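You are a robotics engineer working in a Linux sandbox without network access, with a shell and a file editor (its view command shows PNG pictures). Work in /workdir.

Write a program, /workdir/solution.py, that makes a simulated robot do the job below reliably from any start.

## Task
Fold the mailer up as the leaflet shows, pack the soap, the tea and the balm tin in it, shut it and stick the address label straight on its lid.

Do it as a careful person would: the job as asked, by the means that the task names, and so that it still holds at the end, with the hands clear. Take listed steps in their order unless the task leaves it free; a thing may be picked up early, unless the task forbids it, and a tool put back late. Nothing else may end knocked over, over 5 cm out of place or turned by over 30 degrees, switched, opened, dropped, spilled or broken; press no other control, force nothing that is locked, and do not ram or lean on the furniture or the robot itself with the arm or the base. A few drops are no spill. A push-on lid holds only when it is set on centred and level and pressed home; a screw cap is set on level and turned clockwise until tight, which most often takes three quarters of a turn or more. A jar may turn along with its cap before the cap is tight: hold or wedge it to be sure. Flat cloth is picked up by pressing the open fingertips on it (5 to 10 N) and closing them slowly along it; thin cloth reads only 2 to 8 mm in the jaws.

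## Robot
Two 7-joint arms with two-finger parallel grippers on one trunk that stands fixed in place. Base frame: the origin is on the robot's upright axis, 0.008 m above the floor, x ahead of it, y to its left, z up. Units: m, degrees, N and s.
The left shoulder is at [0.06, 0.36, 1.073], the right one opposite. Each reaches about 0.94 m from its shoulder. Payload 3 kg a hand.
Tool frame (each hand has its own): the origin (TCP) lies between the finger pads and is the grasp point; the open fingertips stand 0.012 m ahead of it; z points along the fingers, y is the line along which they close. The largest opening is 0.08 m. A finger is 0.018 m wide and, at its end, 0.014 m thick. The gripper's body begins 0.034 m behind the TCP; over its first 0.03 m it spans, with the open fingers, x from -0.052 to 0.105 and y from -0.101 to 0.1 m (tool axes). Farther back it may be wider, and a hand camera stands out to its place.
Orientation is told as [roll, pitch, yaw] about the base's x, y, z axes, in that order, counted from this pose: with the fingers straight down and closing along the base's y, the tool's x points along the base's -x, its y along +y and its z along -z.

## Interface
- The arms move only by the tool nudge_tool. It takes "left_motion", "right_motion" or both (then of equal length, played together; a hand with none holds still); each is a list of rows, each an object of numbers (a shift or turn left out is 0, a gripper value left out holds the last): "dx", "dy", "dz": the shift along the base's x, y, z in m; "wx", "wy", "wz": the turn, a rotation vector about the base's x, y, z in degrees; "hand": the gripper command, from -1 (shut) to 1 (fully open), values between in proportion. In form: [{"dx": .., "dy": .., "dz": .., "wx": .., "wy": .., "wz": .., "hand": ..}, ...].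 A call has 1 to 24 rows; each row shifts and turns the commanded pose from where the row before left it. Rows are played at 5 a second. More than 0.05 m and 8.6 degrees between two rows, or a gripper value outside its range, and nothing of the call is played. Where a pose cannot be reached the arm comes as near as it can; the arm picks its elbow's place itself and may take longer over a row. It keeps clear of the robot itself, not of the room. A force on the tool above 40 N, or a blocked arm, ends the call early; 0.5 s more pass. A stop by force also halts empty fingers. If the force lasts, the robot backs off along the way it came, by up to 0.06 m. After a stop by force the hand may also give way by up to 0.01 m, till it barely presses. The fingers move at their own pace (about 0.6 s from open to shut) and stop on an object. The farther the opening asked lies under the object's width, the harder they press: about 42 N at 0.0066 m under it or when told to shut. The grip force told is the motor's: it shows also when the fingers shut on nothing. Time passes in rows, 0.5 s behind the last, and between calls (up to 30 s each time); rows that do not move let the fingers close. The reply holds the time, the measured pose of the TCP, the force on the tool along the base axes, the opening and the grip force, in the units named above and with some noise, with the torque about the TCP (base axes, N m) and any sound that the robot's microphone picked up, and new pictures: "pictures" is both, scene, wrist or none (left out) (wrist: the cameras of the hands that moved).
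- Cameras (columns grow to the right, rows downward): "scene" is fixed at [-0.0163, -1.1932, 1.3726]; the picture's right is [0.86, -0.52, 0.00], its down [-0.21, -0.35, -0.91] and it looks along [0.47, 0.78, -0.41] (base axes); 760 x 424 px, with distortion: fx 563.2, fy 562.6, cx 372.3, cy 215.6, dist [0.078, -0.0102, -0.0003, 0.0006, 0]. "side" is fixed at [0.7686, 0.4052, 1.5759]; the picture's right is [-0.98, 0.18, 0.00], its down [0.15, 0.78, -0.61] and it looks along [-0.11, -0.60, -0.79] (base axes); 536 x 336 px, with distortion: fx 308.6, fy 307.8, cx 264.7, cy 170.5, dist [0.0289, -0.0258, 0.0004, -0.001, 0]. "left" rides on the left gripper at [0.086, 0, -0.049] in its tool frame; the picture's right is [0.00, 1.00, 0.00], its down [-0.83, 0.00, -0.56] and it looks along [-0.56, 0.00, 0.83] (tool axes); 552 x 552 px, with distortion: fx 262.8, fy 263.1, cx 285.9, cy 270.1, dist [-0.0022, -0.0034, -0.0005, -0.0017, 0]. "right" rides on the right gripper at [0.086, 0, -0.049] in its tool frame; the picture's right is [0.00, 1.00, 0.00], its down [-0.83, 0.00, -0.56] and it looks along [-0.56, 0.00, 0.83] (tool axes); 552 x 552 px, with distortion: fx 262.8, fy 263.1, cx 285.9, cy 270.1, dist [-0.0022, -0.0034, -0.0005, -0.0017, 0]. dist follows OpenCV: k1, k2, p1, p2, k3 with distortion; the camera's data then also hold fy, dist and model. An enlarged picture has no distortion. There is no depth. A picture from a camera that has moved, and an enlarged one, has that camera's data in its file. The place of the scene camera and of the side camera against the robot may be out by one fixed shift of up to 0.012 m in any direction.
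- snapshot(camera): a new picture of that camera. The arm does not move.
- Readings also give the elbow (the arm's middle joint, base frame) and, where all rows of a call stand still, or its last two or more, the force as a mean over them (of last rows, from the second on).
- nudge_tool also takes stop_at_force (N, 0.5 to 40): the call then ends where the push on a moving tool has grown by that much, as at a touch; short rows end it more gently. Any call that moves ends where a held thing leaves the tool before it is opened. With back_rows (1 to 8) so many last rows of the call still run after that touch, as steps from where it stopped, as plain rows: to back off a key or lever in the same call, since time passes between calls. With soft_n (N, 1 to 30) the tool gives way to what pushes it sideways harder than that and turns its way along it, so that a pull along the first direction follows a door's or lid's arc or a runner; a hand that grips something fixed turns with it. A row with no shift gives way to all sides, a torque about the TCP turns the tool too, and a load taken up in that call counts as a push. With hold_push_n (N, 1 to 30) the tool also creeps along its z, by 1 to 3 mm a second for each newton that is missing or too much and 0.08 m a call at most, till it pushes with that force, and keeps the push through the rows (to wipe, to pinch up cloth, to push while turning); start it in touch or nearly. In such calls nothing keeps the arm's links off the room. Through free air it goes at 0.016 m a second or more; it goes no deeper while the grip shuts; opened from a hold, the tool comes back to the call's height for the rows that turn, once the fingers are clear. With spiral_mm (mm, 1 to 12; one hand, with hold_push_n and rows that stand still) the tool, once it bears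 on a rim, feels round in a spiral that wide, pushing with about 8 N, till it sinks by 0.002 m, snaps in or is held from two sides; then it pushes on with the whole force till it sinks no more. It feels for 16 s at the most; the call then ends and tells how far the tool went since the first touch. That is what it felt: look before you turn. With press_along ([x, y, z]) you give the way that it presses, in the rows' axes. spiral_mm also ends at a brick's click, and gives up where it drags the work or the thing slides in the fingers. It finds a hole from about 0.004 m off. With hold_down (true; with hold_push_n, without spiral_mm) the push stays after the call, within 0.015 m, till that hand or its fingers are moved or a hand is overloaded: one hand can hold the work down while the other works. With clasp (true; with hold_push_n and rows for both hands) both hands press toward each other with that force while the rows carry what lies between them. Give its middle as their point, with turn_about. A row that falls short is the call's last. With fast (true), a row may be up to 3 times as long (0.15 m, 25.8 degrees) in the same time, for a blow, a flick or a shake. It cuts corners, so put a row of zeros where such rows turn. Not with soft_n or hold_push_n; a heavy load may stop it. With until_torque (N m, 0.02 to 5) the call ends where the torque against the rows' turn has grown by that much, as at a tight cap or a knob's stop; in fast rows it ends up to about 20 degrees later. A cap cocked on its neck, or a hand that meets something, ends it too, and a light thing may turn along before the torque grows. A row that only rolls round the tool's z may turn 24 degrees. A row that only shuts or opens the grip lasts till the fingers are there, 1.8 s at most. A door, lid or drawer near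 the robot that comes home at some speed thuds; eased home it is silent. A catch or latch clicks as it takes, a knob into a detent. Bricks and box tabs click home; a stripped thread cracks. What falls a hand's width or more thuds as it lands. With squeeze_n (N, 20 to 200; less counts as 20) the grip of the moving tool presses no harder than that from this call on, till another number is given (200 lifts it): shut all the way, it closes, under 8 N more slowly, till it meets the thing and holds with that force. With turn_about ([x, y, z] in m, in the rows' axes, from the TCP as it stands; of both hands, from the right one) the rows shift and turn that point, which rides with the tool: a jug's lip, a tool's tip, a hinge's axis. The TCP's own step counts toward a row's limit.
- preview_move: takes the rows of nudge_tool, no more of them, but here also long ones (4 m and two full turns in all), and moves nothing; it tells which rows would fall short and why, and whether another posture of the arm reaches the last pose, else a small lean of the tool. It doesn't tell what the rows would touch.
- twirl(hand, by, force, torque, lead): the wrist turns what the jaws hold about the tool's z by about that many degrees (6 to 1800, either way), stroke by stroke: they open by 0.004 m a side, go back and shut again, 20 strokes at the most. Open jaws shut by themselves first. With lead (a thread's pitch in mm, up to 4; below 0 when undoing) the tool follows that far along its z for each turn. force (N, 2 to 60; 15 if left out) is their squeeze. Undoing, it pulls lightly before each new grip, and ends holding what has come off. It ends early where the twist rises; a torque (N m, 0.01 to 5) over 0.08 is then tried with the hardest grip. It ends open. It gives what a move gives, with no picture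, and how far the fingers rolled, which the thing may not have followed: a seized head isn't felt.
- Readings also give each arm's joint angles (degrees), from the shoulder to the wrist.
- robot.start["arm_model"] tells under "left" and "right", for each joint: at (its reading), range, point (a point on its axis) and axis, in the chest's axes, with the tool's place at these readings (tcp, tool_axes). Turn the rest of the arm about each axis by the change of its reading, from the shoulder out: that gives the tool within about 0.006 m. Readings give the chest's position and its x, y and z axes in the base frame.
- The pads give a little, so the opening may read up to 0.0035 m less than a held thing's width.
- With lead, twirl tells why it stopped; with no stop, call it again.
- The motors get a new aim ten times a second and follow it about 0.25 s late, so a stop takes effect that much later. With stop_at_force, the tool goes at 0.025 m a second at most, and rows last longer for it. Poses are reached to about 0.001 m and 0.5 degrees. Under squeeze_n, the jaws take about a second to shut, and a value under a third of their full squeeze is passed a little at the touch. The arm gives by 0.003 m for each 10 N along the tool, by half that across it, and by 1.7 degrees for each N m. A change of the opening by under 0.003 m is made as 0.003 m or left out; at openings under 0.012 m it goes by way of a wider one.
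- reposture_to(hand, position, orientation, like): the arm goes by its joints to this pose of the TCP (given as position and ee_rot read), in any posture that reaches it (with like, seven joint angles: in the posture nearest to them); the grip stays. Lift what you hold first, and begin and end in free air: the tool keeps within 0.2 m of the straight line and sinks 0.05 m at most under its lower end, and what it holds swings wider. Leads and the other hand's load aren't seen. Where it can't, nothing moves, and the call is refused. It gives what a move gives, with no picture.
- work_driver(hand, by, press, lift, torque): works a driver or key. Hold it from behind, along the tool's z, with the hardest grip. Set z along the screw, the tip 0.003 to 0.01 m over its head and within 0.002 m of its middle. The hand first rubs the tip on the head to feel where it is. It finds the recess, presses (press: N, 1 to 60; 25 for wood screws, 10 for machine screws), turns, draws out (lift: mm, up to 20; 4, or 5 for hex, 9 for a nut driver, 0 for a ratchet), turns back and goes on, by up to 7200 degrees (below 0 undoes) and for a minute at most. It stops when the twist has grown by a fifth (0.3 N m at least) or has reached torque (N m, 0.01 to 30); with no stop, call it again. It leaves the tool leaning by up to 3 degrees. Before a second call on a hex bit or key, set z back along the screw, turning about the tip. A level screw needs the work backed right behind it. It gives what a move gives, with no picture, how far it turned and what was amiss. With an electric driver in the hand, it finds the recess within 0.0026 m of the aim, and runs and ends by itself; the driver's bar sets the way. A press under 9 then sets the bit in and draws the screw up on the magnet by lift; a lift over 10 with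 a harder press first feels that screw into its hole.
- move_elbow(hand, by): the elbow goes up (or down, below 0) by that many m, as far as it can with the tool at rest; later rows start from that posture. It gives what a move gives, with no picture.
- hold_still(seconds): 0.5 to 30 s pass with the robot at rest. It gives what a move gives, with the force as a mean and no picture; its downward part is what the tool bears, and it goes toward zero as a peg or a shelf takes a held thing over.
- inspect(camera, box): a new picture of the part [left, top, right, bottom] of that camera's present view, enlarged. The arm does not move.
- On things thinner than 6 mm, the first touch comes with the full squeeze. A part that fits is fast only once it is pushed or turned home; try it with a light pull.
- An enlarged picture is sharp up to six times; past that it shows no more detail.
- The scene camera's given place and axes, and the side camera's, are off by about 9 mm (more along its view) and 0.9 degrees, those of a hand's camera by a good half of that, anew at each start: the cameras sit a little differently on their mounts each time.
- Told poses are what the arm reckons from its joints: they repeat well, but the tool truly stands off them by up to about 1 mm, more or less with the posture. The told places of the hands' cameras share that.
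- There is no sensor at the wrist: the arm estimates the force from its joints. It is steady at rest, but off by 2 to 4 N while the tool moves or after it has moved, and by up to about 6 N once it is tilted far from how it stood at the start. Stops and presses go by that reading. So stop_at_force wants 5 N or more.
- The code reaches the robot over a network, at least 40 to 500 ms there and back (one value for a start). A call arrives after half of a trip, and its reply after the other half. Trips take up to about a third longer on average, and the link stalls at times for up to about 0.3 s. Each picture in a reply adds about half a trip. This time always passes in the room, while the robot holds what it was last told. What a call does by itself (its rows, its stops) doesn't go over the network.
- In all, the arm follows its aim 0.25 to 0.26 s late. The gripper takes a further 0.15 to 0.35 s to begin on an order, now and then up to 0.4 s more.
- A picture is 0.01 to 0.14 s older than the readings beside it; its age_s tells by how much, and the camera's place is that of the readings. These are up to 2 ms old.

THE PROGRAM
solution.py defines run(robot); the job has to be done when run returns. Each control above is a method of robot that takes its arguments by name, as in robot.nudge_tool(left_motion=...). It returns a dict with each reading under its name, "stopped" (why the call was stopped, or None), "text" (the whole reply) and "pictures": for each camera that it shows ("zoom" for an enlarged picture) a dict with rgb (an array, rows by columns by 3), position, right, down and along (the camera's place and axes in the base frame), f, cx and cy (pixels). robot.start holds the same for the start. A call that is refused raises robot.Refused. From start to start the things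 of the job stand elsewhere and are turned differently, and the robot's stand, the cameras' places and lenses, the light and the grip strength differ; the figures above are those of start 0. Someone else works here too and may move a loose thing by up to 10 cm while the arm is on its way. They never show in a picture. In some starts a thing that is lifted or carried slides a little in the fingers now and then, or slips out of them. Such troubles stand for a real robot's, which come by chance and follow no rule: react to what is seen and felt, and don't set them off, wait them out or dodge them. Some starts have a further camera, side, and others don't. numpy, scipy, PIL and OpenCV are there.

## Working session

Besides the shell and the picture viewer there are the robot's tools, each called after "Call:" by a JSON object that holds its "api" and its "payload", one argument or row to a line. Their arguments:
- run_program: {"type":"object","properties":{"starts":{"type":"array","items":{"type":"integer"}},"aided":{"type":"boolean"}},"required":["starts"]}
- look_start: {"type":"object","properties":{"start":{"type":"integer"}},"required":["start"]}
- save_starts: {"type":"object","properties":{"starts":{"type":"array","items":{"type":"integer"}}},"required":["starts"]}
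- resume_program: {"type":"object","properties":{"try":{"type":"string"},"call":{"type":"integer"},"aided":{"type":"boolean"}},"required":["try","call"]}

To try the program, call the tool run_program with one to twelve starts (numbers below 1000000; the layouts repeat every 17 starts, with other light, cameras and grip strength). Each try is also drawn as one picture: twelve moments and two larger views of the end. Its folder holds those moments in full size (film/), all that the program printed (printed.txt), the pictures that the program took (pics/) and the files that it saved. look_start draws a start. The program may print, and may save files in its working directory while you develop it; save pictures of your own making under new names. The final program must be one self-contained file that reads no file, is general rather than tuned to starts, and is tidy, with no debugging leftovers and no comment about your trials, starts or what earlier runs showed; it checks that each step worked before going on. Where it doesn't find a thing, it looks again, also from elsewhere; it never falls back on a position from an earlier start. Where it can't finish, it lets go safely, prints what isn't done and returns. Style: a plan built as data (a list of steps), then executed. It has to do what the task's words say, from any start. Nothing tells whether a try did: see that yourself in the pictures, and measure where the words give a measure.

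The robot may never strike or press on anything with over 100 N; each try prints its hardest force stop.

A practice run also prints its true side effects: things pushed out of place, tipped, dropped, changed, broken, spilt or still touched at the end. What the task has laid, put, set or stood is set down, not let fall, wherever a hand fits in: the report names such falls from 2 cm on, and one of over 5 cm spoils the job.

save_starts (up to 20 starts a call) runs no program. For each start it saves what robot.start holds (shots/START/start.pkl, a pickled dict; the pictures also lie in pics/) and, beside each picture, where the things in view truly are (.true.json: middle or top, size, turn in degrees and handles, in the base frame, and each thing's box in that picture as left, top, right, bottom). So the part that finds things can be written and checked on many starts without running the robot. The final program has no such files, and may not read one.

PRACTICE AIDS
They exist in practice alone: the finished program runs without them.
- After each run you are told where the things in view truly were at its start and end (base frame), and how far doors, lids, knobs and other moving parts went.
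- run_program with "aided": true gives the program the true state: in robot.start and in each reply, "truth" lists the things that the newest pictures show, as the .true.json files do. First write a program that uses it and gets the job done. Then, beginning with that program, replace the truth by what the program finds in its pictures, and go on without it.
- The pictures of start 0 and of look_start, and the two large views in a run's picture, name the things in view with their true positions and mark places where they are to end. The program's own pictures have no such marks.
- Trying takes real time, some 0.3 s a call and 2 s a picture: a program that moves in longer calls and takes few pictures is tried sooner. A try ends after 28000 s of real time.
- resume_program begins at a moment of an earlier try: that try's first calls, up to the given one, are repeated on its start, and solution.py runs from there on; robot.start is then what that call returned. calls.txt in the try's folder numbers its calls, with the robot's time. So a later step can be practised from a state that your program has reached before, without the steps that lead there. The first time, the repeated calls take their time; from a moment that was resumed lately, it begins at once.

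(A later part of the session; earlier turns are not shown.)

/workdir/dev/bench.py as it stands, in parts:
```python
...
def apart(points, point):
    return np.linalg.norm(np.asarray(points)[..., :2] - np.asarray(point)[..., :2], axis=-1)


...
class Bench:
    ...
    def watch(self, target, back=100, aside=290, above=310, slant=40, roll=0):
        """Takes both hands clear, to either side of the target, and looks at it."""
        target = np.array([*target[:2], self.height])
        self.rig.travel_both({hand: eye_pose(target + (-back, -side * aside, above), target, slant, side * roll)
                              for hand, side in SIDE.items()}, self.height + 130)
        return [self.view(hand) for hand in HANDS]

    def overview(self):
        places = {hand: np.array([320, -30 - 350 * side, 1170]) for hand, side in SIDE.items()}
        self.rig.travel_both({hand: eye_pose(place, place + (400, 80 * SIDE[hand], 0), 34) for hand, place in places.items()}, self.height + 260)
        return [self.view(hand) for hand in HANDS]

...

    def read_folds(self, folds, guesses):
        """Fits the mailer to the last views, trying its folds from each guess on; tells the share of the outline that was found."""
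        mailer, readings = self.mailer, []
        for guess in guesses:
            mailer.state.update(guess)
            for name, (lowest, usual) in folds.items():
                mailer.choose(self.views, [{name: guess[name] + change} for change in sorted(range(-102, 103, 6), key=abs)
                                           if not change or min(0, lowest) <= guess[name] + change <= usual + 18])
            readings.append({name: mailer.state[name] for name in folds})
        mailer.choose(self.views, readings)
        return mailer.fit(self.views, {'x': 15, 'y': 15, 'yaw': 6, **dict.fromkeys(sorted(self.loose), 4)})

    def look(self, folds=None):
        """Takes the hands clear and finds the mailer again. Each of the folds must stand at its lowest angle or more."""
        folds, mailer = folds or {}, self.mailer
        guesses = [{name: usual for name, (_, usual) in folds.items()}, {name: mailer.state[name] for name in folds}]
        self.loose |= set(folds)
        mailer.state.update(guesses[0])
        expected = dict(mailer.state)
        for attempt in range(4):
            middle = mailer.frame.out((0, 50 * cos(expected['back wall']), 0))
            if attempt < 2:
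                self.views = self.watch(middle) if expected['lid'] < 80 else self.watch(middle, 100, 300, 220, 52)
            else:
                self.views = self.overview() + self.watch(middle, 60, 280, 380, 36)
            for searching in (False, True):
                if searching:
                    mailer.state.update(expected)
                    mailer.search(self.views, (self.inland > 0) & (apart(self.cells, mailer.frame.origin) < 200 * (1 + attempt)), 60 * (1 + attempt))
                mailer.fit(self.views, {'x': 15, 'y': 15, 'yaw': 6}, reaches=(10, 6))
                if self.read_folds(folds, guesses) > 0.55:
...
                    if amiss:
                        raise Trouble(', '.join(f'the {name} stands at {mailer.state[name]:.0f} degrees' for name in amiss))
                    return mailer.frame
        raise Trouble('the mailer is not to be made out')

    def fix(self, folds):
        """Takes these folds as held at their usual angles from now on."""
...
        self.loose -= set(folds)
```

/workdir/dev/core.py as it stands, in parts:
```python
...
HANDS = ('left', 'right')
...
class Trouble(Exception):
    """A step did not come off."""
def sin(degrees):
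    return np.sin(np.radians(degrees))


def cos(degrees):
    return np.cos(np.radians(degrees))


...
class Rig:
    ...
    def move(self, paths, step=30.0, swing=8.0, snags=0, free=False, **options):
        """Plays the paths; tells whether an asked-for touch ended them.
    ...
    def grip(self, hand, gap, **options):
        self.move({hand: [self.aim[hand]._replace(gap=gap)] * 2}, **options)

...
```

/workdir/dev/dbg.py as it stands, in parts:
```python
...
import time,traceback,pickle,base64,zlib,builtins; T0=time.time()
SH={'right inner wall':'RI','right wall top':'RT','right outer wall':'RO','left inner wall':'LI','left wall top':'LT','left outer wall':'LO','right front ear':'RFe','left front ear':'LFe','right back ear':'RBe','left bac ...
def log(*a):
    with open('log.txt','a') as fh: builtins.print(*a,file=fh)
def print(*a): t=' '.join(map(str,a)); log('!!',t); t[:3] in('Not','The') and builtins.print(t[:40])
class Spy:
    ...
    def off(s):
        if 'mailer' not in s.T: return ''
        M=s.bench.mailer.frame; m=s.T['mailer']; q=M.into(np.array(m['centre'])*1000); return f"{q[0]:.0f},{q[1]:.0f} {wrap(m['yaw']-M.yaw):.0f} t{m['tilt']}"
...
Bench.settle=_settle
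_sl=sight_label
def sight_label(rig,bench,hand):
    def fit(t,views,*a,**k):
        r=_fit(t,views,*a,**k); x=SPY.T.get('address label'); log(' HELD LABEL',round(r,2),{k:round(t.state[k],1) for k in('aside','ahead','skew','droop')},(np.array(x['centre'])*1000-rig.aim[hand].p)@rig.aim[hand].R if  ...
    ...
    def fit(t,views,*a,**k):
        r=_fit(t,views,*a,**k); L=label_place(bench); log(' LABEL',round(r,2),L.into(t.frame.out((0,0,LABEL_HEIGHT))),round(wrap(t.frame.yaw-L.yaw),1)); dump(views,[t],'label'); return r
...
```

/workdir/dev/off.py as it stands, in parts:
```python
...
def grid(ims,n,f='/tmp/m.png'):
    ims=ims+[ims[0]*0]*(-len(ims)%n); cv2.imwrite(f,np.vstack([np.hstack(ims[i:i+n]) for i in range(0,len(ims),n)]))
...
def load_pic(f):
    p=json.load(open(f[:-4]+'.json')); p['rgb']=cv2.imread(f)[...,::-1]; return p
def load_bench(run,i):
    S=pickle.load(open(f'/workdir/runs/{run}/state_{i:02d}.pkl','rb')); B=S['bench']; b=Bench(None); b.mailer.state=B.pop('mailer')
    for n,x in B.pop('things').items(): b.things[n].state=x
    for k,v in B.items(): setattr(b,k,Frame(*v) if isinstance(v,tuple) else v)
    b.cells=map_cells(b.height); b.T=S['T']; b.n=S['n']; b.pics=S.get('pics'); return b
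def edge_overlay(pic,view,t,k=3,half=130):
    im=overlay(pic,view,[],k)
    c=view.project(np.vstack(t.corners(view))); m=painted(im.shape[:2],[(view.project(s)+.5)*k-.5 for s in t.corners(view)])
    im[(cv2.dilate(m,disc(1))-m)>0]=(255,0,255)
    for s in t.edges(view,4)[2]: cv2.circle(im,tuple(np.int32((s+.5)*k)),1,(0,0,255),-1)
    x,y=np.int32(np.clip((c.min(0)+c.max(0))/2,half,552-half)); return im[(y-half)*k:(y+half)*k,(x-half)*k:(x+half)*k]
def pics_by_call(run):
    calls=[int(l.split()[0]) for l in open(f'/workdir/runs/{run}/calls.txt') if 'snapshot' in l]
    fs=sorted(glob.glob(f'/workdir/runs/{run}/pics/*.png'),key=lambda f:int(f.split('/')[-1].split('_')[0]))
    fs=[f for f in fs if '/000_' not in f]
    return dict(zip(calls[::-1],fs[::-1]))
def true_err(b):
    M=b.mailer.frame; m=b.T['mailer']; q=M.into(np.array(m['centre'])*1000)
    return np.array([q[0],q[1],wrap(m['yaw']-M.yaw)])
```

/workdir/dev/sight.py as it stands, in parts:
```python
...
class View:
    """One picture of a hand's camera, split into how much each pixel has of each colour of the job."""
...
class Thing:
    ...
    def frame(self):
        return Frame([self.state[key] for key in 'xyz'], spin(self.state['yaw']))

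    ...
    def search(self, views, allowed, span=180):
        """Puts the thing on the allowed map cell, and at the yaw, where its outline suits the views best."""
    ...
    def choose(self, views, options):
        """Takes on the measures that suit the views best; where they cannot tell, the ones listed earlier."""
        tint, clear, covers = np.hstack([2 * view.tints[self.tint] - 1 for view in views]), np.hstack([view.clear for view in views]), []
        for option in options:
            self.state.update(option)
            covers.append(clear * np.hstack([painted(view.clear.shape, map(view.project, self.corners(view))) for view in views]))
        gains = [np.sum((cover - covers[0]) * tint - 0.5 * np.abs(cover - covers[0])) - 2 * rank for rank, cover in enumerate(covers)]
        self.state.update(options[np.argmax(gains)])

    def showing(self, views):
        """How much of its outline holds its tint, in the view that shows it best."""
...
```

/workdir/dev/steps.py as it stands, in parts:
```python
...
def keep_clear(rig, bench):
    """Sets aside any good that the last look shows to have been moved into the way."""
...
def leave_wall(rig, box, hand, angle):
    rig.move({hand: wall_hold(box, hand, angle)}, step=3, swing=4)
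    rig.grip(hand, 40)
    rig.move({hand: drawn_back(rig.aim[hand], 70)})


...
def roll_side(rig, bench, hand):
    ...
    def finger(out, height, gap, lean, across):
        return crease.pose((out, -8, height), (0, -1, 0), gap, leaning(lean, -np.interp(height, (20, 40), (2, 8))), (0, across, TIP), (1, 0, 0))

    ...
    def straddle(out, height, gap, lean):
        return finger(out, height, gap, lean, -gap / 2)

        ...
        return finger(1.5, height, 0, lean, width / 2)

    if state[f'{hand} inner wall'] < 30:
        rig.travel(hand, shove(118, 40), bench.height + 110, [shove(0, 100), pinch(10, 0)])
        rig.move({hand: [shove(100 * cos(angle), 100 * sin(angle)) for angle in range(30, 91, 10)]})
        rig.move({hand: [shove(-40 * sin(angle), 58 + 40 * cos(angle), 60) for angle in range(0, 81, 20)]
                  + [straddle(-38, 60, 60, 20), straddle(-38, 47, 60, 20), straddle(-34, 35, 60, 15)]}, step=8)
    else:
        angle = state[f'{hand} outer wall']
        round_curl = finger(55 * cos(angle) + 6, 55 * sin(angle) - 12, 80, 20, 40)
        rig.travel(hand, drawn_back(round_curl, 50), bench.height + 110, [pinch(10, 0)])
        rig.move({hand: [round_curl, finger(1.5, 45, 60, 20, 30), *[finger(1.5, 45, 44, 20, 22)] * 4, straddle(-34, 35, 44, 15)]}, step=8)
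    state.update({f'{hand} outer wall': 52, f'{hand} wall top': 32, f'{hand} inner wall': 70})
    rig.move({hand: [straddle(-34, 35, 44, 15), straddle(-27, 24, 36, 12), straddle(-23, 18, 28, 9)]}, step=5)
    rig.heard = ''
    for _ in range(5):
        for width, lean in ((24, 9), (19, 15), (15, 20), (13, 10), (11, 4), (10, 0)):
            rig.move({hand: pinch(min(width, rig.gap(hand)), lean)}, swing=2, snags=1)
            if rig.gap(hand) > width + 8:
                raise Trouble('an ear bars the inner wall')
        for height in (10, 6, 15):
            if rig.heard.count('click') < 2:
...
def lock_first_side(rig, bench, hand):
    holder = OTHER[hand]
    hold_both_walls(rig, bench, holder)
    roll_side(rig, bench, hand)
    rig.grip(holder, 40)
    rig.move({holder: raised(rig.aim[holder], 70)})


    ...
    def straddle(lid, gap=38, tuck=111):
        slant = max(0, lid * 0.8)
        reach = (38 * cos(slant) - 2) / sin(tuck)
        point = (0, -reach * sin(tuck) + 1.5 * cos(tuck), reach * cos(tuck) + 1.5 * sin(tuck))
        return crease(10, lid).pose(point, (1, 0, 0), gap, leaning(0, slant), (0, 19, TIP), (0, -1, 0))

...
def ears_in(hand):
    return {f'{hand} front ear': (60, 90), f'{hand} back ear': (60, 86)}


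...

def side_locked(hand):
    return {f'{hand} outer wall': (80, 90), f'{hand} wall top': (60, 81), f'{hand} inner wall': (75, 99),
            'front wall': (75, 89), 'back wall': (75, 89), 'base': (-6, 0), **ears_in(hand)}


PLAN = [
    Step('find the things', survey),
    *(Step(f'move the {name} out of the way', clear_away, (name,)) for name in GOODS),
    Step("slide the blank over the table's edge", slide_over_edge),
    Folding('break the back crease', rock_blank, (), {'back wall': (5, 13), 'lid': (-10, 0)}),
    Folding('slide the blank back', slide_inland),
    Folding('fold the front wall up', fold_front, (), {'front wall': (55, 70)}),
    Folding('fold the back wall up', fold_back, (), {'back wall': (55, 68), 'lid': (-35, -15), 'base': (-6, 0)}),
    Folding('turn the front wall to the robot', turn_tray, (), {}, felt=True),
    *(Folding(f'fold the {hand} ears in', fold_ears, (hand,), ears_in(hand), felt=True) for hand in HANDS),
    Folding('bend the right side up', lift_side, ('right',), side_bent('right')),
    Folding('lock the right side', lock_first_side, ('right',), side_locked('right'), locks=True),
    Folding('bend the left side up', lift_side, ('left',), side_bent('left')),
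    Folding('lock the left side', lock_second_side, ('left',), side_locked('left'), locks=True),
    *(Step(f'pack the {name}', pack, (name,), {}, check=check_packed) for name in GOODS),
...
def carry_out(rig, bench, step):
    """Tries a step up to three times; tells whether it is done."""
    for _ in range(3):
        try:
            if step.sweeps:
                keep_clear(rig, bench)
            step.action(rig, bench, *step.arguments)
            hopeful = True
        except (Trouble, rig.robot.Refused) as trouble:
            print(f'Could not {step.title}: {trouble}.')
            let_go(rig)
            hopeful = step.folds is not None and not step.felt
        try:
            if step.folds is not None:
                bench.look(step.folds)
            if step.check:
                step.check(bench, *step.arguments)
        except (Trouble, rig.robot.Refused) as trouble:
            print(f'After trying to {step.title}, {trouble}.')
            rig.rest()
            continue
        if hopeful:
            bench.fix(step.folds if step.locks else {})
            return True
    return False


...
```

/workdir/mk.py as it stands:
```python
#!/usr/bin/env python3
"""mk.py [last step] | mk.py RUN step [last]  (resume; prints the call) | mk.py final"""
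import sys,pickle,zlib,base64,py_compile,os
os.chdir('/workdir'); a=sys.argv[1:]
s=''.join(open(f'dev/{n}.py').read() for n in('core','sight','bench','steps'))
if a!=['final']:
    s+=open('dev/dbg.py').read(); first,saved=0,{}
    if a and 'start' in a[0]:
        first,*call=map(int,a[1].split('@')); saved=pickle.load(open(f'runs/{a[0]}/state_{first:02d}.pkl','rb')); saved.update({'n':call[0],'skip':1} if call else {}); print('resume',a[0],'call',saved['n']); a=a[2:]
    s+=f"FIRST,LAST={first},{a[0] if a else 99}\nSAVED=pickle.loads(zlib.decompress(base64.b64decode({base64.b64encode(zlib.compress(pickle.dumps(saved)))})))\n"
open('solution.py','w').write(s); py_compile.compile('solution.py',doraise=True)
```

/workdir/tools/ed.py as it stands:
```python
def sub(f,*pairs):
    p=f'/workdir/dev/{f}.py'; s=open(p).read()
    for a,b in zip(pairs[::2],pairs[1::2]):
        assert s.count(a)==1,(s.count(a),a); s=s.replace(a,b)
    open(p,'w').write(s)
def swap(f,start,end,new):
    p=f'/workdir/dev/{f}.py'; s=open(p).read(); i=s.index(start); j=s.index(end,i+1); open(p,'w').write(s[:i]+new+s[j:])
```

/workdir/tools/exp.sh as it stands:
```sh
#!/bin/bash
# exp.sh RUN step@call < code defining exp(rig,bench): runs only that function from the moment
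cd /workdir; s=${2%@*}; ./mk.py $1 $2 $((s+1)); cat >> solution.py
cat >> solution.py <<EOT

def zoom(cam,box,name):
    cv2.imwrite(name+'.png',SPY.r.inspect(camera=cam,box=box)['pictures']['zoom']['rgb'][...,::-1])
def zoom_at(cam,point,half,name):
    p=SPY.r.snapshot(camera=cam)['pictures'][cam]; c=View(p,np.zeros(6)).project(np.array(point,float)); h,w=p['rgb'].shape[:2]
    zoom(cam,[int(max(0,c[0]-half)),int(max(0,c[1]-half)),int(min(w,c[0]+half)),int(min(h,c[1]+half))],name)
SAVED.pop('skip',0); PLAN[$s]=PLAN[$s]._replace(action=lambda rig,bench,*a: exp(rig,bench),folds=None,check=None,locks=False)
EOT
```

```bash
cd /workdir && cat runs/097_start20/log.txt | cut -c1-150 | sed 's/lock_first_side\///'; python - <<'EOF'
exec(open('/workdir/tools/ed.py').read())
sub('dbg','_sl=sight_label\n','_kc=keep_clear\ndef keep_clear(rig,bench): bench.views and _kc(rig,bench)\n_sl=sight_label\n')
EOF
./mk.py 093_start25 13
```

```text
== 13 lock the right side (call 276)
 277 watch/travel_both B=66 F=69 LBe=82 LFe=77 Lid=-16 RBe=80 RFe=90 RI=73 RO=52 RT=32 |8,-0 -0 t0|| 
 279 LOOK 0.56 off -0,-0 0 t0 B=63(66) t=-0 F=90(69) LBe=82 LFe=102(77) Lid=-12(-16) RBe=86(80) RFe=90 RI=103(73) RO=90(52) RT=97(32)
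the back wall stands at 63 degrees
 282 pinch_board/grip B=63 F=86 |1,-2 0 t0|| g2.8 
 283 hold_both_walls/brace_wall F=90 |1,-1 0 t0||1,-1,13 
 284 hold_both_walls/travel  |1,-1 0 t0||2,-1,13 
 285 hold_both_walls B=89 LBe=70 RBe=85 |1,-1 0 t0|1,1,5|2,-1,14 
 286 pinch_board/grip LBe=67 LFe=80 |1,-1 0 t0|-2,1,6|2,-1,13 g2.8 
 287 hold_both_walls/grip  |1,-1 0 t0|-2,-0,7| g29.8 
 288 hold_both_walls  |1,-1 0 t0|-1,1,6| 
 289 roll_side/travel  |1,-1 0 t0|-1,0,7| g79.8 
 290 roll_side RI=69 RT=52 |-2,1 1 t0||3,0,7 g44.0 >>stopped in row 15 (right hand): the force on the tool passed its limit at 49 N (t
!! Could not lock the right side: stopped in row 15 (right hand): the force on the tool passed its limit at 49 N (the readings are from after the stop
 291 let_go/grip F=85 |-2,1 1 t0||4,-1,8 g27.8 
 292 let_go B=86 |-2,1 1 t0||3,-0,7 
 293 let_go/grip B=66 F=69 RBe=80 RI=73 RO=40 RT=44 |-3,1 0 t0|| g69.0 
 294 let_go RT=37 |-3,1 0 t0|| 
 300 LOOK 0.61 off 0,-1 -1 t0 B=63(66) t=-0 F=90(69) LBe=82(69) LFe=102(80) Lid=-12(-16) RBe=86(80) RFe=90 RI=26(73) RO=45(41) RT=80(37)
the right outer wall stands at 45 degrees, the right inner wall stands at 26 degrees, the back wall stands at 63 degrees
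 303 pinch_board/grip B=63 F=86 |0,-1 0 t0|| g2.8 
 304 hold_both_walls/brace_wall F=90 |0,-1 0 t0||5,-3,15 
 305 hold_both_walls/travel  |0,-1 0 t0||5,-3,15 
 306 hold_both_walls B=90 LBe=59 RBe=86 |0,-1 0 t0|0,1,6|4,-2,14 
 307 pinch_board/grip  |0,-1 0 t0|-2,-1,8|4,-2,14 g2.8 
 308 hold_both_walls/grip  |1,-0 0 t0|-1,-1,7| g29.8 
 309 hold_both_walls  |1,-0 0 t0|-1,-0,6| 
 310 ready_elbow/reposture  |1,-0 0 t0|-2,-1,7| 
 311 roll_side/travel  |1,-0 0 t0|-1,-0,7| g12.0 
 312 roll_side  |1,-0 0 t0|-1,-0,6| g12.0 
 313 roll_side RBe=98 RFe=99 RI=26 RO=7 RT=131 |-1,1 1 t0|-4,-0,8| g60.4 
 314 roll_side RBe=101 RI=38 RO=0 |-1,2 1 t0|-4,-0,7| g28.0 
 315 roll_side RBe=94 RFe=94 RI=62 RT=111 |-0,1 0 t0|-3,-0,7|6,2,1 g5.8 
 316 roll_side RBe=90 RFe=89 RI=76 RT=97 |2,1 0 t0|1,-0,7|-5,2,2 g6.6 
 317 roll_side RI=80 RT=94 |2,1 0 t0|2,0,6|-5,2,1 g8.4 
 318 roll_side RT=97 |2,1 0 t0|2,1,6| g5.2 
 319 roll_side  |1,2 1 t0|2,1,7| g3.4 
 320 roll_side  |1,2 1 t0|2,1,6| g2.8 
 321 roll_side RI=76 |1,2 1 t0|1,2,5|6,-3,16 g2.8 
 322 roll_side  |1,2 1 t0||5,-3,22 g2.8 
 323 roll_side  |1,1 0 t0|-0,3,5| g2.8 
 324 roll_side RI=79 |2,-0 0 t1|2,-0,6| g4.8 
 325 roll_side RT=94 |2,-0 0 t1|4,-0,6| g6.8 
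 326 roll_side RI=83 |2,-0 0 t1|3,-0,4| g8.4 
 327 roll_side  |2,-0 0 t0|3,1,5| g5.2 
 329 roll_side  |2,-0 1 t0|3,0,4| g2.8 
 330 roll_side RI=80 RT=97 |1,1 1 t0||4,-3,13 g2.8 
 331 roll_side  |1,1 1 t0||5,-3,21 g2.8 
 333 roll_side RI=83 RT=94 |2,-0 0 t1|2,-0,6|-6,2,-0 g4.8 
 334 roll_side  |2,-0 0 t1|3,-0,5| g6.8 
 335 roll_side  |2,-0 0 t1|2,-0,6| g8.4 
 336 roll_side  |2,-0 0 t1|3,0,5| g5.2 
 338 roll_side  |2,-0 0 t0|4,0,5| g2.8 
 339 roll_side RT=97 |1,-0 1 t0||3,-2,12 g2.8 
 340 roll_side RI=80 |1,-0 1 t0||5,-4,21 g2.8 
 341 roll_side F=93 |1,-0 0 t1|| g2.8 
 342 roll_side RI=83 |1,-1 0 t1|3,-0,6| g4.8 
 343 roll_side RT=94 |1,-1 0 t1|3,-0,6| g6.8 
 344 roll_side  |1,-1 0 t1|3,-0,6| g8.4 
 345 roll_side  |2,-0 0 t1|3,0,5| g5.2 
 346 roll_side  |2,-0 0 t1|3,-0,6| g3.6 
 347 roll_side  |2,-0 1 t1|3,1,4| g2.8 
 348 roll_side RT=97 |1,-0 0 t0||5,-3,12 g2.8 
 349 roll_side  |1,-0 0 t0||6,-4,19 g2.8 
 351 roll_side RT=93 |2,-0 0 t1|3,0,6|-6,1,-1 g4.8 
 352 roll_side  |1,-1 0 t1|3,0,6|-5,0,0 g6.8 
 353 roll_side  |1,-1 0 t1|3,0,6|-5,0,-1 g8.4 
 354 roll_side  |2,-0 0 t1|2,0,6| g5.2 
 355 roll_side  |2,-0 0 t1|3,0,5| g3.6 
 356 roll_side  |2,-0 0 t1|2,0,6| g2.8 
 357 roll_side RT=96 |1,-0 0 t0||5,-2,12 g2.8 
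 358 roll_side  |1,-0 0 t0||7,-3,19 g2.8 
 359 roll_side  |1,-0 0 t1|-2,2,5| g2.8 
 360 roll_side/grip RI=72 RT=99 |1,-0 0 t1|-1,1,6| g39.8 
 361 roll_side RBe=80 RI=35 RT=76 |1,-0 0 t1|-2,1,5| g39.8 
 362 stand_aside/travel  |1,-0 0 t1|-2,0,6| 
 363 grip B=85 F=69 LBe=62 |0,-1 0 t0|| g39.8 
 364 exp/lock_first_side B=66 |0,-1 0 t0|| 
 365 watch/travel_both RO=14 |0,-1 0 t0|| 
 367 LOOK 0.67 off -0,-1 -0 t0 B=61(65) t=-3 F=77(69) LBe=81(63) LFe=102(80) Lid=-13(-16) RBe=86(80) RFe=90 RI=99(35) RO=18(14) RT=39(76)
!! Could not lock the right side: the right outer wall stands at 18 degrees, the right wall top stands at 39 degrees, the back wall stands at 61 degre
 368 let_go/grip  |-0,-1 -0 t0|| g80.0 
 370 let_go/grip  |-0,-1 -0 t0|| g80.0 
 377 LOOK 0.69 off -0,-2 -0 t0 B=62(65) t=-2 F=76(69) LBe=81(63) LFe=102(80) Lid=-13(-16) RBe=86(80) RFe=90 RI=99(35) RO=17(14) RT=38(76)
the right outer wall stands at 17 degrees, the right wall top stands at 38 degrees, the back wall stands at 62 degrees
 380 pinch_board/grip B=63 F=83 |-0,-2 1 t0|| g2.8 
 381 hold_both_walls/brace_wall F=90 |-0,-1 1 t0||4,-2,15 
 382 hold_both_walls/travel  |-0,-1 1 t0||4,-2,15 
 383 hold_both_walls B=91 LBe=53 |-0,-1 1 t0|1,1,6|3,-1,14 
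 384 pinch_board/grip LBe=50 RO=11 |-0,-1 1 t0|-1,1,6|4,-1,15 g2.8 
 385 hold_both_walls/grip  |-0,-1 1 t0|-1,0,7| g29.8 
 386 hold_both_walls  |-0,-1 1 t0|-1,1,7| 
 387 ready_elbow/reposture  |-0,-1 1 t0|-2,-0,8| 
 388 roll_side/travel  |-0,-1 1 t0|-1,0,7| g79.8 
 389 roll_side LBe=57 RBe=87 RI=120 RO=67 RT=-6 |-2,3 2 t0|-3,1,7|6,1,2 g49.0 
 390 roll_side RI=115 RT=4 |-2,3 2 t0|-2,1,6|6,1,2 g35.8 
 391 roll_side RI=121 RT=-3 |-2,3 2 t0|-6,1,7|9,-0,0 g34.8 
!! Could not lock the right side: an ear bars the inner wall.
 392 let_go/grip LBe=65 |-5,3 2 t0|-3,-0,6|5,1,-2 g27.8 
 393 let_go B=88 F=87 LBe=70 RFe=86 |-8,4 1 t0|| 
 394 let_go/grip B=66 F=69 RBe=80 RI=83 RO=44 RT=34 |-12,3 1 t0|| g57.2 
 395 let_go B=62 RI=70 RO=30 |-20,0 -0 t0|| 
!! Not done: lock the right side; bend the left side up; lock the left side; pack the soap; pack the tea; pack the balm tin; fold the left wing; fold 
resume 093_start25 call 228
```

```bash
cd /workdir && python - <<'EOF'
exec(open('/workdir/tools/ed.py').read())
swap('bench','    def read_folds','    def fix(','''    def read_folds(self, folds, guesses):
        """Fits the mailer to the last views from each guess on and keeps the best; tells the share of the outline that was found."""
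        mailer, place, readings, shares = self.mailer, {'x': 15, 'y': 15, 'yaw': 6}, [], []
        for guess in guesses:
            mailer.state.update(guess)
            mailer.fit(self.views, place, reaches=(10, 6))
            for name, (lowest, usual) in folds.items():
                mailer.choose(self.views, [{name: guess[name] + change} for change in sorted(range(-102, 103, 6), key=abs)
                                           if not change or min(0, lowest) <= guess[name] + change <= usual + 18])
            shares.append(mailer.fit(self.views, {**place, **dict.fromkeys(sorted(self.loose), 4)}))
            readings.append(dict(mailer.state))
        return shares[mailer.choose(self.views, readings)]

    def look(self, folds=None):
        """Takes the hands clear and finds the mailer again. Each of the folds must stand at its lowest angle or more."""
        folds, mailer = folds or {}, self.mailer
        expected = {**mailer.state, **{name: usual for name, (_, usual) in folds.items()}}
        guesses = [expected, dict(mailer.state)] if folds else [expected]
        self.loose |= set(folds)
        for attempt in range(4):
            middle = mailer.frame.out((0, 50 * cos(expected['back wall']), 0))
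            if attempt < 2:
                self.views = self.watch(middle) if expected['lid'] < 80 else self.watch(middle, 100, 300, 220, 52)
            else:
                self.views = self.overview() + self.watch(middle, 60, 280, 380, 36)
            share = self.read_folds(folds, guesses)
            if share < 0.55:
                mailer.state.update(guesses[attempt % len(guesses)])
                mailer.search(self.views, (self.inland > 0) & (apart(self.cells, mailer.frame.origin) < 200 * (1 + attempt)), 60 * (1 + attempt))
                share = self.read_folds(folds, [{**guess, **{key: mailer.state[key] for key in ('x', 'y', 'yaw')}} for guess in guesses])
            if share >= 0.55:
                amiss = [name for name, (lowest, _) in folds.items() if mailer.state[name] < lowest]
                if amiss:
                    raise Trouble(', '.join(f'the {name} stands at {mailer.state[name]:.0f} degrees' for name in amiss))
                return mailer.frame
        mailer.state.update(guesses[-1])
        raise Trouble('the mailer is not to be made out')

''')
sub('sight','''        self.state.update(options[np.argmax(gains)])
''','''        self.state.update(options[np.argmax(gains)])
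        return np.argmax(gains)
''','"""Takes on the measures that suit the views best; where they cannot tell, the ones listed earlier."""','"""Takes on the measures that suit the views best (in doubt, the ones listed earlier) and tells their index."""')
EOF
cat > dev/looks.py <<'EOF'
# looks.py RUN... : offline check of read_folds (after each step, and on the pictures from before it)
exec(open('/workdir/dev/off.py').read()+open('/workdir/dev/steps.py').read())
exec([l for l in open('/workdir/dev/dbg.py') if l.startswith('SH=')][0])
def read(run,i,call,prev={},folds=None):
    b=load_bench(run,i); P=pics_by_call(run); folds=folds or PLAN[i].folds; b.mailer.state.update(prev)
    V=[View(load_pic(P[call-1+k]),b.mounts[h]) for k,h in enumerate(HANDS)]; b.watch=lambda *a:V; b.overview=lambda:[]
    _r=b.read_folds; S=[]; b.read_folds=lambda *a:S.append(_r(*a)) or S[-1]
    try: b.look(folds); ok=True
    except Trouble as t: ok=False
    return ok,S[-1],b
def show(b,names): return ' '.join(f"{SH[n]}={b.mailer.state[n]:.0f}" for n in names)
def curl(h): return {f'{h} outer wall': 52, f'{h} wall top': 32, f'{h} inner wall': 70}
if __name__=='__main__':
  for run in sys.argv[1:]:
    out=[]
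    for i,st in enumerate(PLAN[:23]):
        if not st.folds or not glob.glob(f'/workdir/runs/{run}/state_{i+1:02d}.pkl'): continue
        a,n=load_bench(run,i),load_bench(run,i+1); t=time.time()
        ok,s,b=read(run,i,n.n,curl(st.arguments[0]) if i in(13,15) else {}); b.T=n.T; e=true_err(b); t=time.time()-t
        ok2,s2,b2=read(run,i,a.n)
        out.append(f"{i}:{s:.2f}"+('' if ok else ' FALSE-NO '+show(b,st.folds))+(f' err{e}' if np.abs(e).max()>1.8 else '')+(' FALSE-YES '+show(b2,st.folds) if ok2 else ''))
    print(run,'; '.join(out),f'{t:.1f}s')
EOF
(python dev/looks.py 093_start17 093_start20 092_start22 > /tmp/a.txt &  python dev/looks.py 093_start23 093_start25 092_start19; wait; cat /tmp/a.txt); python - <<'EOF'
import sys; sys.argv=['x']; exec(open('/workdir/dev/looks.py').read())
for run,c in (('097_start20',279),('097_start20',300),('093_start25',260),('093_start25',295)):
    ok,s,b=read(run,13,c,curl('right')); print(ok,round(s,2),show(b,PLAN[13].folds))
EOF
```

```text
093_start23 5:0.92; 7:0.92; 8:0.69; 10:0.90; 11:0.90; 12:0.87; 13:0.85; 14:0.79; 15:0.74; 19:0.73; 20:0.73; 21:0.74; 22:0.82 0.6s
093_start25 5:0.95; 7:0.88; 8:0.78; 10:0.90; 11:0.90; 12:0.89 0.4s
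092_start19 5:0.92; 7:0.95; 8:0.63 err[ 1.8 -2.5  0.4]; 10:0.90; 11:0.86; 12:0.86; 13:0.84; 14:0.66; 15:0.74; 19:0.67; 20:0.66; 21:0.77; 22:0.88 0.6s
093_start17 5:0.95 err[-1.1  2.4  0.2]; 7:0.93; 8:0.76; 10:0.90; 11:0.89; 12:0.89; 13:0.88; 14:0.79; 15:0.82 FALSE-NO LO=95 LT=32 LI=70 F=95 B=89 t=-0 LFe=96 LBe=83 err[-0.7 -1.9  0.2]; 19:0.77; 20:0.69; 21:0.83; 22:0.86 0.5s
093_start20 5:0.92; 7:0.96; 8:0.65; 10:0.82; 11:0.85; 12:0.84 0.5s
092_start22 5:0.94; 7:0.91; 8:0.83; 10:0.85; 11:0.85; 12:0.84; 13:0.82; 14:0.79; 15:0.78; 19:0.73; 20:0.76; 21:0.82; 22:0.87 0.6s
False 0.56 RO=90 RT=97 RI=103 F=90 B=63 t=-0 RFe=90 RBe=86
False 0.61 RO=45 RT=80 RI=26 F=90 B=63 t=-0 RFe=90 RBe=86
False 0.71 RO=90 RT=96 RI=96 F=71 B=58 t=-1 RFe=90 RBe=86Traceback (most recent call last):
  File "<stdin>", line 3, in <module>
  File "<string>", line 6, in read
KeyError: 294
```

```bash
cd /workdir && python - <<'EOF'
import sys; sys.argv=['x']; exec(open('/workdir/dev/looks.py').read())
run,c='097_start20',279
ok,s,b=read(run,13,c,curl('right')); P=pics_by_call(run); pics=[load_pic(P[c-1+k]) for k in (0,1)]
b.mailer.state.update({**curl('right'),'front wall':69,'back wall':66,'lid':-16,'left front ear':77,'right back ear':80})
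print(b.mailer.fit(b.views,{'x':5,'y':5,'yaw':2}))
ims=[edge_overlay(p,v,b.mailer,2,140) for p,v in zip(pics,b.views)]
ims+=[edge_overlay({'rgb':np.uint8(np.dstack([v.tints['green']*255]*3))},v,b.mailer,2,140) for v in b.views]
grid(ims,2)
EOF
```

```text
0.6906906906906907
```

View /tmp/m.png

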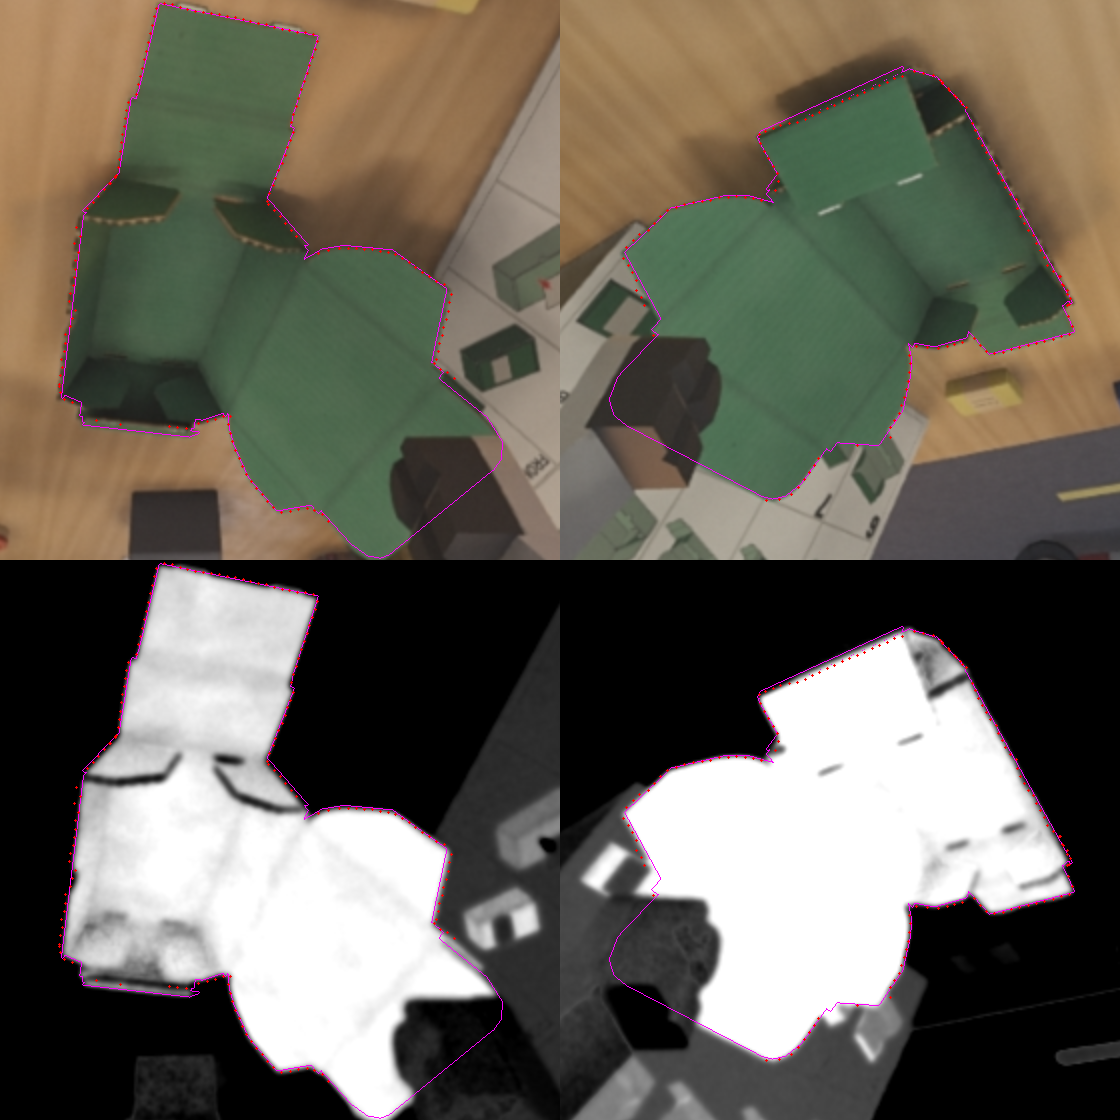

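```bash
cd /workdir && python - <<'EOF'
exec(open('/workdir/tools/ed.py').read())
sub('steps','''        angle = state[f'{hand} outer wall']
        round_curl = finger(55 * cos(angle) + 6, 55 * sin(angle) - 12, 80, 20, 40)
''','''        round_curl = finger(44, 27, 80, 20, 40)
''',
"    state.update({f'{hand} outer wall': 52, f'{hand} wall top': 32, f'{hand} inner wall': 70})\n",
"    bench.fix({f'{hand} outer wall': 52, f'{hand} wall top': 32, f'{hand} inner wall': 70})\n",
'''            break
    rig.grip(hand, 40)
    rig.move({hand: [finger(18''','''            break
    else:
        raise Trouble('the tabs do not click home')
    bench.fix({f'{hand} outer wall': 90, f'{hand} wall top': 81, f'{hand} inner wall': 99, f'{hand} front ear': 90, f'{hand} back ear': 90})
    rig.grip(hand, 40)
    rig.move({hand: [finger(18''',
'''def side_locked(hand):
    return {f'{hand} outer wall': (80, 90), f'{hand} wall top': (60, 81), f'{hand} inner wall': (75, 99),
            'front wall': (75, 89), 'back wall': (75, 89), 'base': (-6, 0), **ears_in(hand)}


PLAN''','''UPRIGHT = {'front wall': (60, 89), 'back wall': (75, 89), 'base': (-9, 0)}
PLAN''',
"side_locked('right'), locks=True","UPRIGHT, locks=True, felt=True","side_locked('left'), locks=True","{}, felt=True",
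"bench.fix(step.folds if step.locks else {})","bench.fix({name: usual for name, (_, usual) in step.folds.items()} if step.locks else {})",
"'lid': (-35, -15), 'base': (-6, 0)","'lid': (-35, -15), 'base': (-9, 0)")
sub('bench','''    def fix(self, folds):
        """Takes these folds as held at their usual angles from now on."""
        self.mailer.state.update({name: usual for name, (_, usual) in folds.items()})
        self.loose -= set(folds)''','''    def fix(self, angles):
        """Takes these folds as staying at these angles."""
        self.mailer.state.update(angles)
        self.loose -= set(angles)''')
EOF
sed -i "s/curl(st.arguments\[0\]) if i in(13,15) else {}/dict(zip(curl('right'),(90,81,99))) if i==13 else {}/" dev/looks.py
tools/exp.sh 093_start20 13@276 <<'EOF'
def exp(rig,bench):
    if hasattr(bench,'once'): raise SystemExit
    bench.once=1
    bench.fix({'right outer wall': 52, 'right wall top': 32, 'right inner wall': 70})
    try: bench.look(UPRIGHT)
    except Trouble as t: log(t)
    lock_first_side(rig,bench,'right'); bench.look(UPRIGHT)
EOF
```

```text
resume 093_start20 call 276
```

Call:
{"api": "resume_program", "payload": {
  "try": "093_start20",
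  "call": 276,
  "aided": true
}}

```text
start 20: the program ran to its end; ended at 578 s after 27 calls; force stops 0; side effects: none; picture: runs/098_start20/film.png
truly, at the start (base frame, m): mailer middle [0.441, -0.097, 0.736], turned -113.0 degrees; soap middle [0.481, 0.225, 0.746], turned 98.0 degrees; mailer inside top [0.445, -0.099, 0.738], turned -113.0 degrees; tea middle [0.47, 0.327, 0.746], turned -155.0 degrees; balm tin middle [0.47, -0.493, 0.745], turned 102.0 degrees; address label middle [0.653, -0.361, 0.81], turned -67.0 degrees; mailer left inner wall middle [0.517, 0.079, 0.736], turned to 0.0 degrees (shut 90.0, open 0.0); mailer left wall top middle [0.505, 0.052, 0.736], turned to 0.0 degrees (shut 90.0, open 0.0); mailer left outer wall middle [0.493, 0.023, 0.736], turned to -0.0 degrees (shut 90.0, open 0.0); mailer left back ear middle [0.562, -0.015, 0.736], turned to 0.0 degrees (shut 90.0, open 0.0); label feeder middle [0.69, -0.345, 0.772], turned -67.0 degrees; leaflet middle [0.816, 0.218, 0.867], turned -75.0 degrees; mailer left front ear middle [0.417, 0.047, 0.736], turned to -0.0 degrees (shut 90.0, open 0.0); mailer left lid wing middle [0.632, -0.057, 0.736], turned to 0.0 degrees (shut 90.0, open 0.0); mailer right lid wing middle [0.543, -0.263, 0.736], turned to 0.0 degrees (shut 90.0, open 0.0); mailer right back ear middle [0.465, -0.241, 0.736], turned to 0.0 degrees (shut 90.0, open 0.0)
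truly, at the end (base frame, m): mailer middle [0.538, 0.07, 0.736], turned -82.0 degrees; soap middle [0.582, 0.336, 0.746], turned -173.0 degrees; mailer inside top [0.542, 0.071, 0.738], turned -82.0 degrees; tea middle [0.402, 0.396, 0.746], turned -83.0 degrees; balm tin middle [0.47, -0.493, 0.745], turned 102.0 degrees; address label middle [0.653, -0.361, 0.81], turned -67.0 degrees; mailer left lid wing middle [0.632, 0.197, 0.824], turned to -1.3 degrees (shut 90.0, open 0.0); mailer left front ear middle [0.484, 0.164, 0.769], turned to 87.7 degrees (shut 90.0, open 0.0); mailer left back ear middle [0.567, 0.179, 0.77], turned to 79.7 degrees (shut 90.0, open 0.0); mailer left inner wall middle [0.511, 0.26, 0.737], turned to -0.0 degrees (shut 90.0, open 0.0); mailer left wall top middle [0.515, 0.23, 0.737], turned to 0.1 degrees (shut 90.0, open 0.0); mailer left outer wall middle [0.52, 0.2, 0.737], turned to 0.8 degrees (shut 90.0, open 0.0); mailer tuck flap middle [0.696, 0.093, 0.88], turned to 1.2 degrees (shut 90.0, open 0.0); mailer lid middle [0.647, 0.086, 0.824], turned to -15.8 degrees (shut 90.0, open 0.0); mailer right inner wall middle [0.555, -0.052, 0.805], turned to 75.8 degrees (shut 90.0, open 0.0); label feeder middle [0.69, -0.345, 0.772], turned -67.0 degrees
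truly, parts that move: mailer left inner wall turns from 90 (shut) to 0 (open) degrees: 0 at the start, 0 to 0 on the way, -0 at the end; mailer left wall top turns from 90 (shut) to 0 (open) degrees: 0 at the start, 0 to 0.1 on the way, 0.1 at the end; mailer left outer wall turns from 90 (shut) to 0 (open) degrees: -0 at the start, -0 to 1.2 on the way, 0.8 at the end; mailer left back ear turns from 90 (shut) to 0 (open) degrees: 0 at the start, 0 to 81.8 on the way, 79.7 at the end; mailer left front ear turns from 90 (shut) to 0 (open) degrees: -0 at the start, -0 to 88.8 on the way, 87.7 at the end; mailer left lid wing turns from 90 (shut) to 0 (open) degrees: 0 at the start, -1.4 to 0 on the way, -1.3 at the end; mailer right lid wing turns from 90 (shut) to 0 (open) degrees: 0 at the start, -1.4 to 0 on the way, -1.4 at the end; mailer right back ear turns from 90 (shut) to 0 (open) degrees: 0 at the start, 0 to 88.1 on the way, 80.1 at the end
```

```bash
cd /workdir && head -34 runs/098_start20/log.txt | cut -c1-150 | sed 's/lock_first_side\///'; ./mk.py 093_start17 23
```

```text
== 13 lock the right side (call 276)
 277 watch/travel_both B=66 F=69 LBe=82 LFe=77 Lid=-16 RBe=80 RFe=90 RI=73 RO=52 RT=32 |8,-0 -0 t0|| 
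 282 LOOK 0.71 off -0,-0 0 t0 B=63(66) t=-0 F=89(69) LBe=82 LFe=102(77) Lid=-11(-16) RBe=85(80) RFe=90
the back wall stands at 63 degrees
 285 pinch_board/grip B=63 F=86 |1,-2 0 t0|| g2.8 
 286 hold_both_walls/brace_wall F=90 |-0,-2 0 t0||5,-2,15 
 287 hold_both_walls/travel  |-0,-2 0 t0||5,-3,18 
 288 hold_both_walls B=88 LBe=74 RBe=84 |-0,-2 0 t0||5,-2,17 
 289 pinch_board/grip LBe=67 LFe=80 |-0,-2 0 t0|-4,-3,7|4,-1,17 g2.8 
 290 hold_both_walls/grip  |1,-1 0 t0|-2,-2,7| g29.8 
 291 hold_both_walls  |1,-1 0 t0|-1,-2,6| 
 292 roll_side/travel  |1,-0 0 t0|-2,-2,7| g79.8 
 293 roll_side RBe=88 RI=131 RO=70 RT=-15 |-1,0 0 t0|-4,0,7|5,-0,7 g50.4 
 294 roll_side LBe=70 RI=125 RO=61 RT=-12 |-4,1 1 t0|-10,-2,2|9,3,-1 g34.8 >>stopped in row 4 (right hand): the held thing left the to
 295 roll_side RI=129 RT=-18 |-5,1 1 t0|-12,-2,2|13,3,-1 g34.8 
 296 roll_side LBe=73 |-5,1 1 t0|-12,-2,2|14,3,-1 g35.0 
!! Could not lock the right side: an ear bars the inner wall.
 297 let_go/grip B=82 F=79 LBe=80 LFe=89 RBe=81 RI=121 RO=55 RT=-6 |-15,-0 1 t1|| g28.4 
 299 let_go/grip B=66 F=69 RI=103 RT=6 |-15,-1 1 t0|| g59.2 
 300 let_go RI=76 RO=52 |-16,-2 0 t0|| 
resume 093_start17 call 490
```

```bash
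cd /workdir && python - <<'EOF'
exec(open('/workdir/tools/ed.py').read())
sub('steps','''        rig.move({hand: [round_curl, finger(1.5, 45, 60, 20, 30), *[finger(1.5, 45, 44, 20, 22)] * 4, straddle(-34, 35, 44, 15)]}, step=8)
''','''        for pose in (round_curl, *(finger(1.5, 46, gap, 20, gap / 2) for gap in range(80, 43, -6))):
            rig.move({hand: pose}, step=8)
''')
EOF
tools/exp.sh 098_start20 13@282 <<'EOF'
def exp(rig,bench):
    if hasattr(bench,'once'): raise SystemExit
    bench.once=1
    bench.fix({'right outer wall': 52, 'right wall top': 32, 'right inner wall': 70})
    try: bench.look(UPRIGHT)
    except Trouble as t: log(t)
    lock_first_side(rig,bench,'right'); bench.look(UPRIGHT)
EOF
```

```text
resume 098_start20 call 282
```

Call:
{"api": "resume_program", "payload": {
  "try": "098_start20",
  "call": 282,
  "aided": true
}}

```text
start 20: the program ran to its end; ended at 662 s after 83 calls; force stops 0; side effects: none; picture: runs/099_start20/film.png
truly, at the start (base frame, m): mailer middle [0.441, -0.097, 0.736], turned -113.0 degrees; soap middle [0.481, 0.225, 0.746], turned 98.0 degrees; mailer inside top [0.445, -0.099, 0.738], turned -113.0 degrees; tea middle [0.47, 0.327, 0.746], turned -155.0 degrees; balm tin middle [0.47, -0.493, 0.745], turned 102.0 degrees; address label middle [0.653, -0.361, 0.81], turned -67.0 degrees; mailer left inner wall middle [0.517, 0.079, 0.736], turned to 0.0 degrees (shut 90.0, open 0.0); mailer left wall top middle [0.505, 0.052, 0.736], turned to 0.0 degrees (shut 90.0, open 0.0); mailer left outer wall middle [0.493, 0.023, 0.736], turned to -0.0 degrees (shut 90.0, open 0.0); mailer left back ear middle [0.562, -0.015, 0.736], turned to 0.0 degrees (shut 90.0,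 open 0.0); label feeder middle [0.69, -0.345, 0.772], turned -67.0 degrees; leaflet middle [0.816, 0.218, 0.867], turned -75.0 degrees; mailer left front ear middle [0.417, 0.047, 0.736], turned to -0.0 degrees (shut 90.0, open 0.0); mailer left lid wing middle [0.632, -0.057, 0.736], turned to 0.0 degrees (shut 90.0, open 0.0); mailer right lid wing middle [0.543, -0.263, 0.736], turned to 0.0 degrees (shut 90.0, open 0.0); mailer right back ear middle [0.465, -0.241, 0.736], turned to 0.0 degrees (shut 90.0, open 0.0)
truly, at the end (base frame, m): mailer middle [0.465, 0.042, 0.78], turned -81.0 degrees; soap middle [0.582, 0.336, 0.746], turned -173.0 degrees; mailer inside top [0.469, 0.043, 0.777], turned -81.0 degrees; tea middle [0.402, 0.396, 0.746], turned -83.0 degrees; balm tin middle [0.47, -0.493, 0.745], turned 102.0 degrees; address label middle [0.653, -0.361, 0.81], turned -67.0 degrees; mailer left front ear middle [0.453, 0.145, 0.832], turned to 79.5 degrees (shut 90.0, open 0.0); mailer left inner wall middle [0.437, 0.232, 0.782], turned to 0.2 degrees (shut 90.0, open 0.0); mailer left wall top middle [0.441, 0.202, 0.781], turned to 0.4 degrees (shut 90.0, open 0.0); mailer left outer wall middle [0.445, 0.172, 0.781], turned to 1.1 degrees (shut 90.0, open 0.0); mailer right front ear middle [0.486, -0.057, 0.831], turned to 86.3 degrees (shut 90.0, open 0.0); mailer right wall top middle [0.526, -0.087, 0.806], turned to 32.9 degrees (shut 90.0, open 0.0); mailer left back ear middle [0.498, 0.158, 0.762], turned to 66.8 degrees (shut 90.0, open 0.0); mailer front wall middle [0.453, 0.04, 0.846], turned to 69.8 degrees (shut 90.0, open 0.0); mailer right inner wall middle [0.533, -0.061, 0.813], turned to 72.7 degrees (shut 90.0, open 0.0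); mailer right outer wall middle [0.502, -0.074, 0.792], turned to 52.3 degrees (shut 90.0, open 0.0)
truly, parts that move: mailer left inner wall turns from 90 (shut) to 0 (open) degrees: 0 at the start, 0 to 0.2 on the way, 0.2 at the end; mailer left wall top turns from 90 (shut) to 0 (open) degrees: 0 at the start, 0 to 0.4 on the way, 0.4 at the end; mailer left outer wall turns from 90 (shut) to 0 (open) degrees: -0 at the start, -0 to 1.4 on the way, 1.1 at the end; mailer left back ear turns from 90 (shut) to 0 (open) degrees: 0 at the start, 0 to 81.8 on the way, 66.8 at the end; mailer left front ear turns from 90 (shut) to 0 (open) degrees: -0 at the start, -0 to 79.8 on the way, 79.5 at the end; mailer left lid wing turns from 90 (shut) to 0 (open) degrees: 0 at the start, -1.4 to 0 on the way, -1.3 at the end; mailer right lid wing turns from 90 (shut) to 0 (open) degrees: 0 at the start, -1.4 to 0 on the way, -1.4 at the end; mailer right back ear turns from 90 (shut) to 0 (open) degrees: 0 at the start, 0 to 89.9 on the way, 88.8 at the end
```

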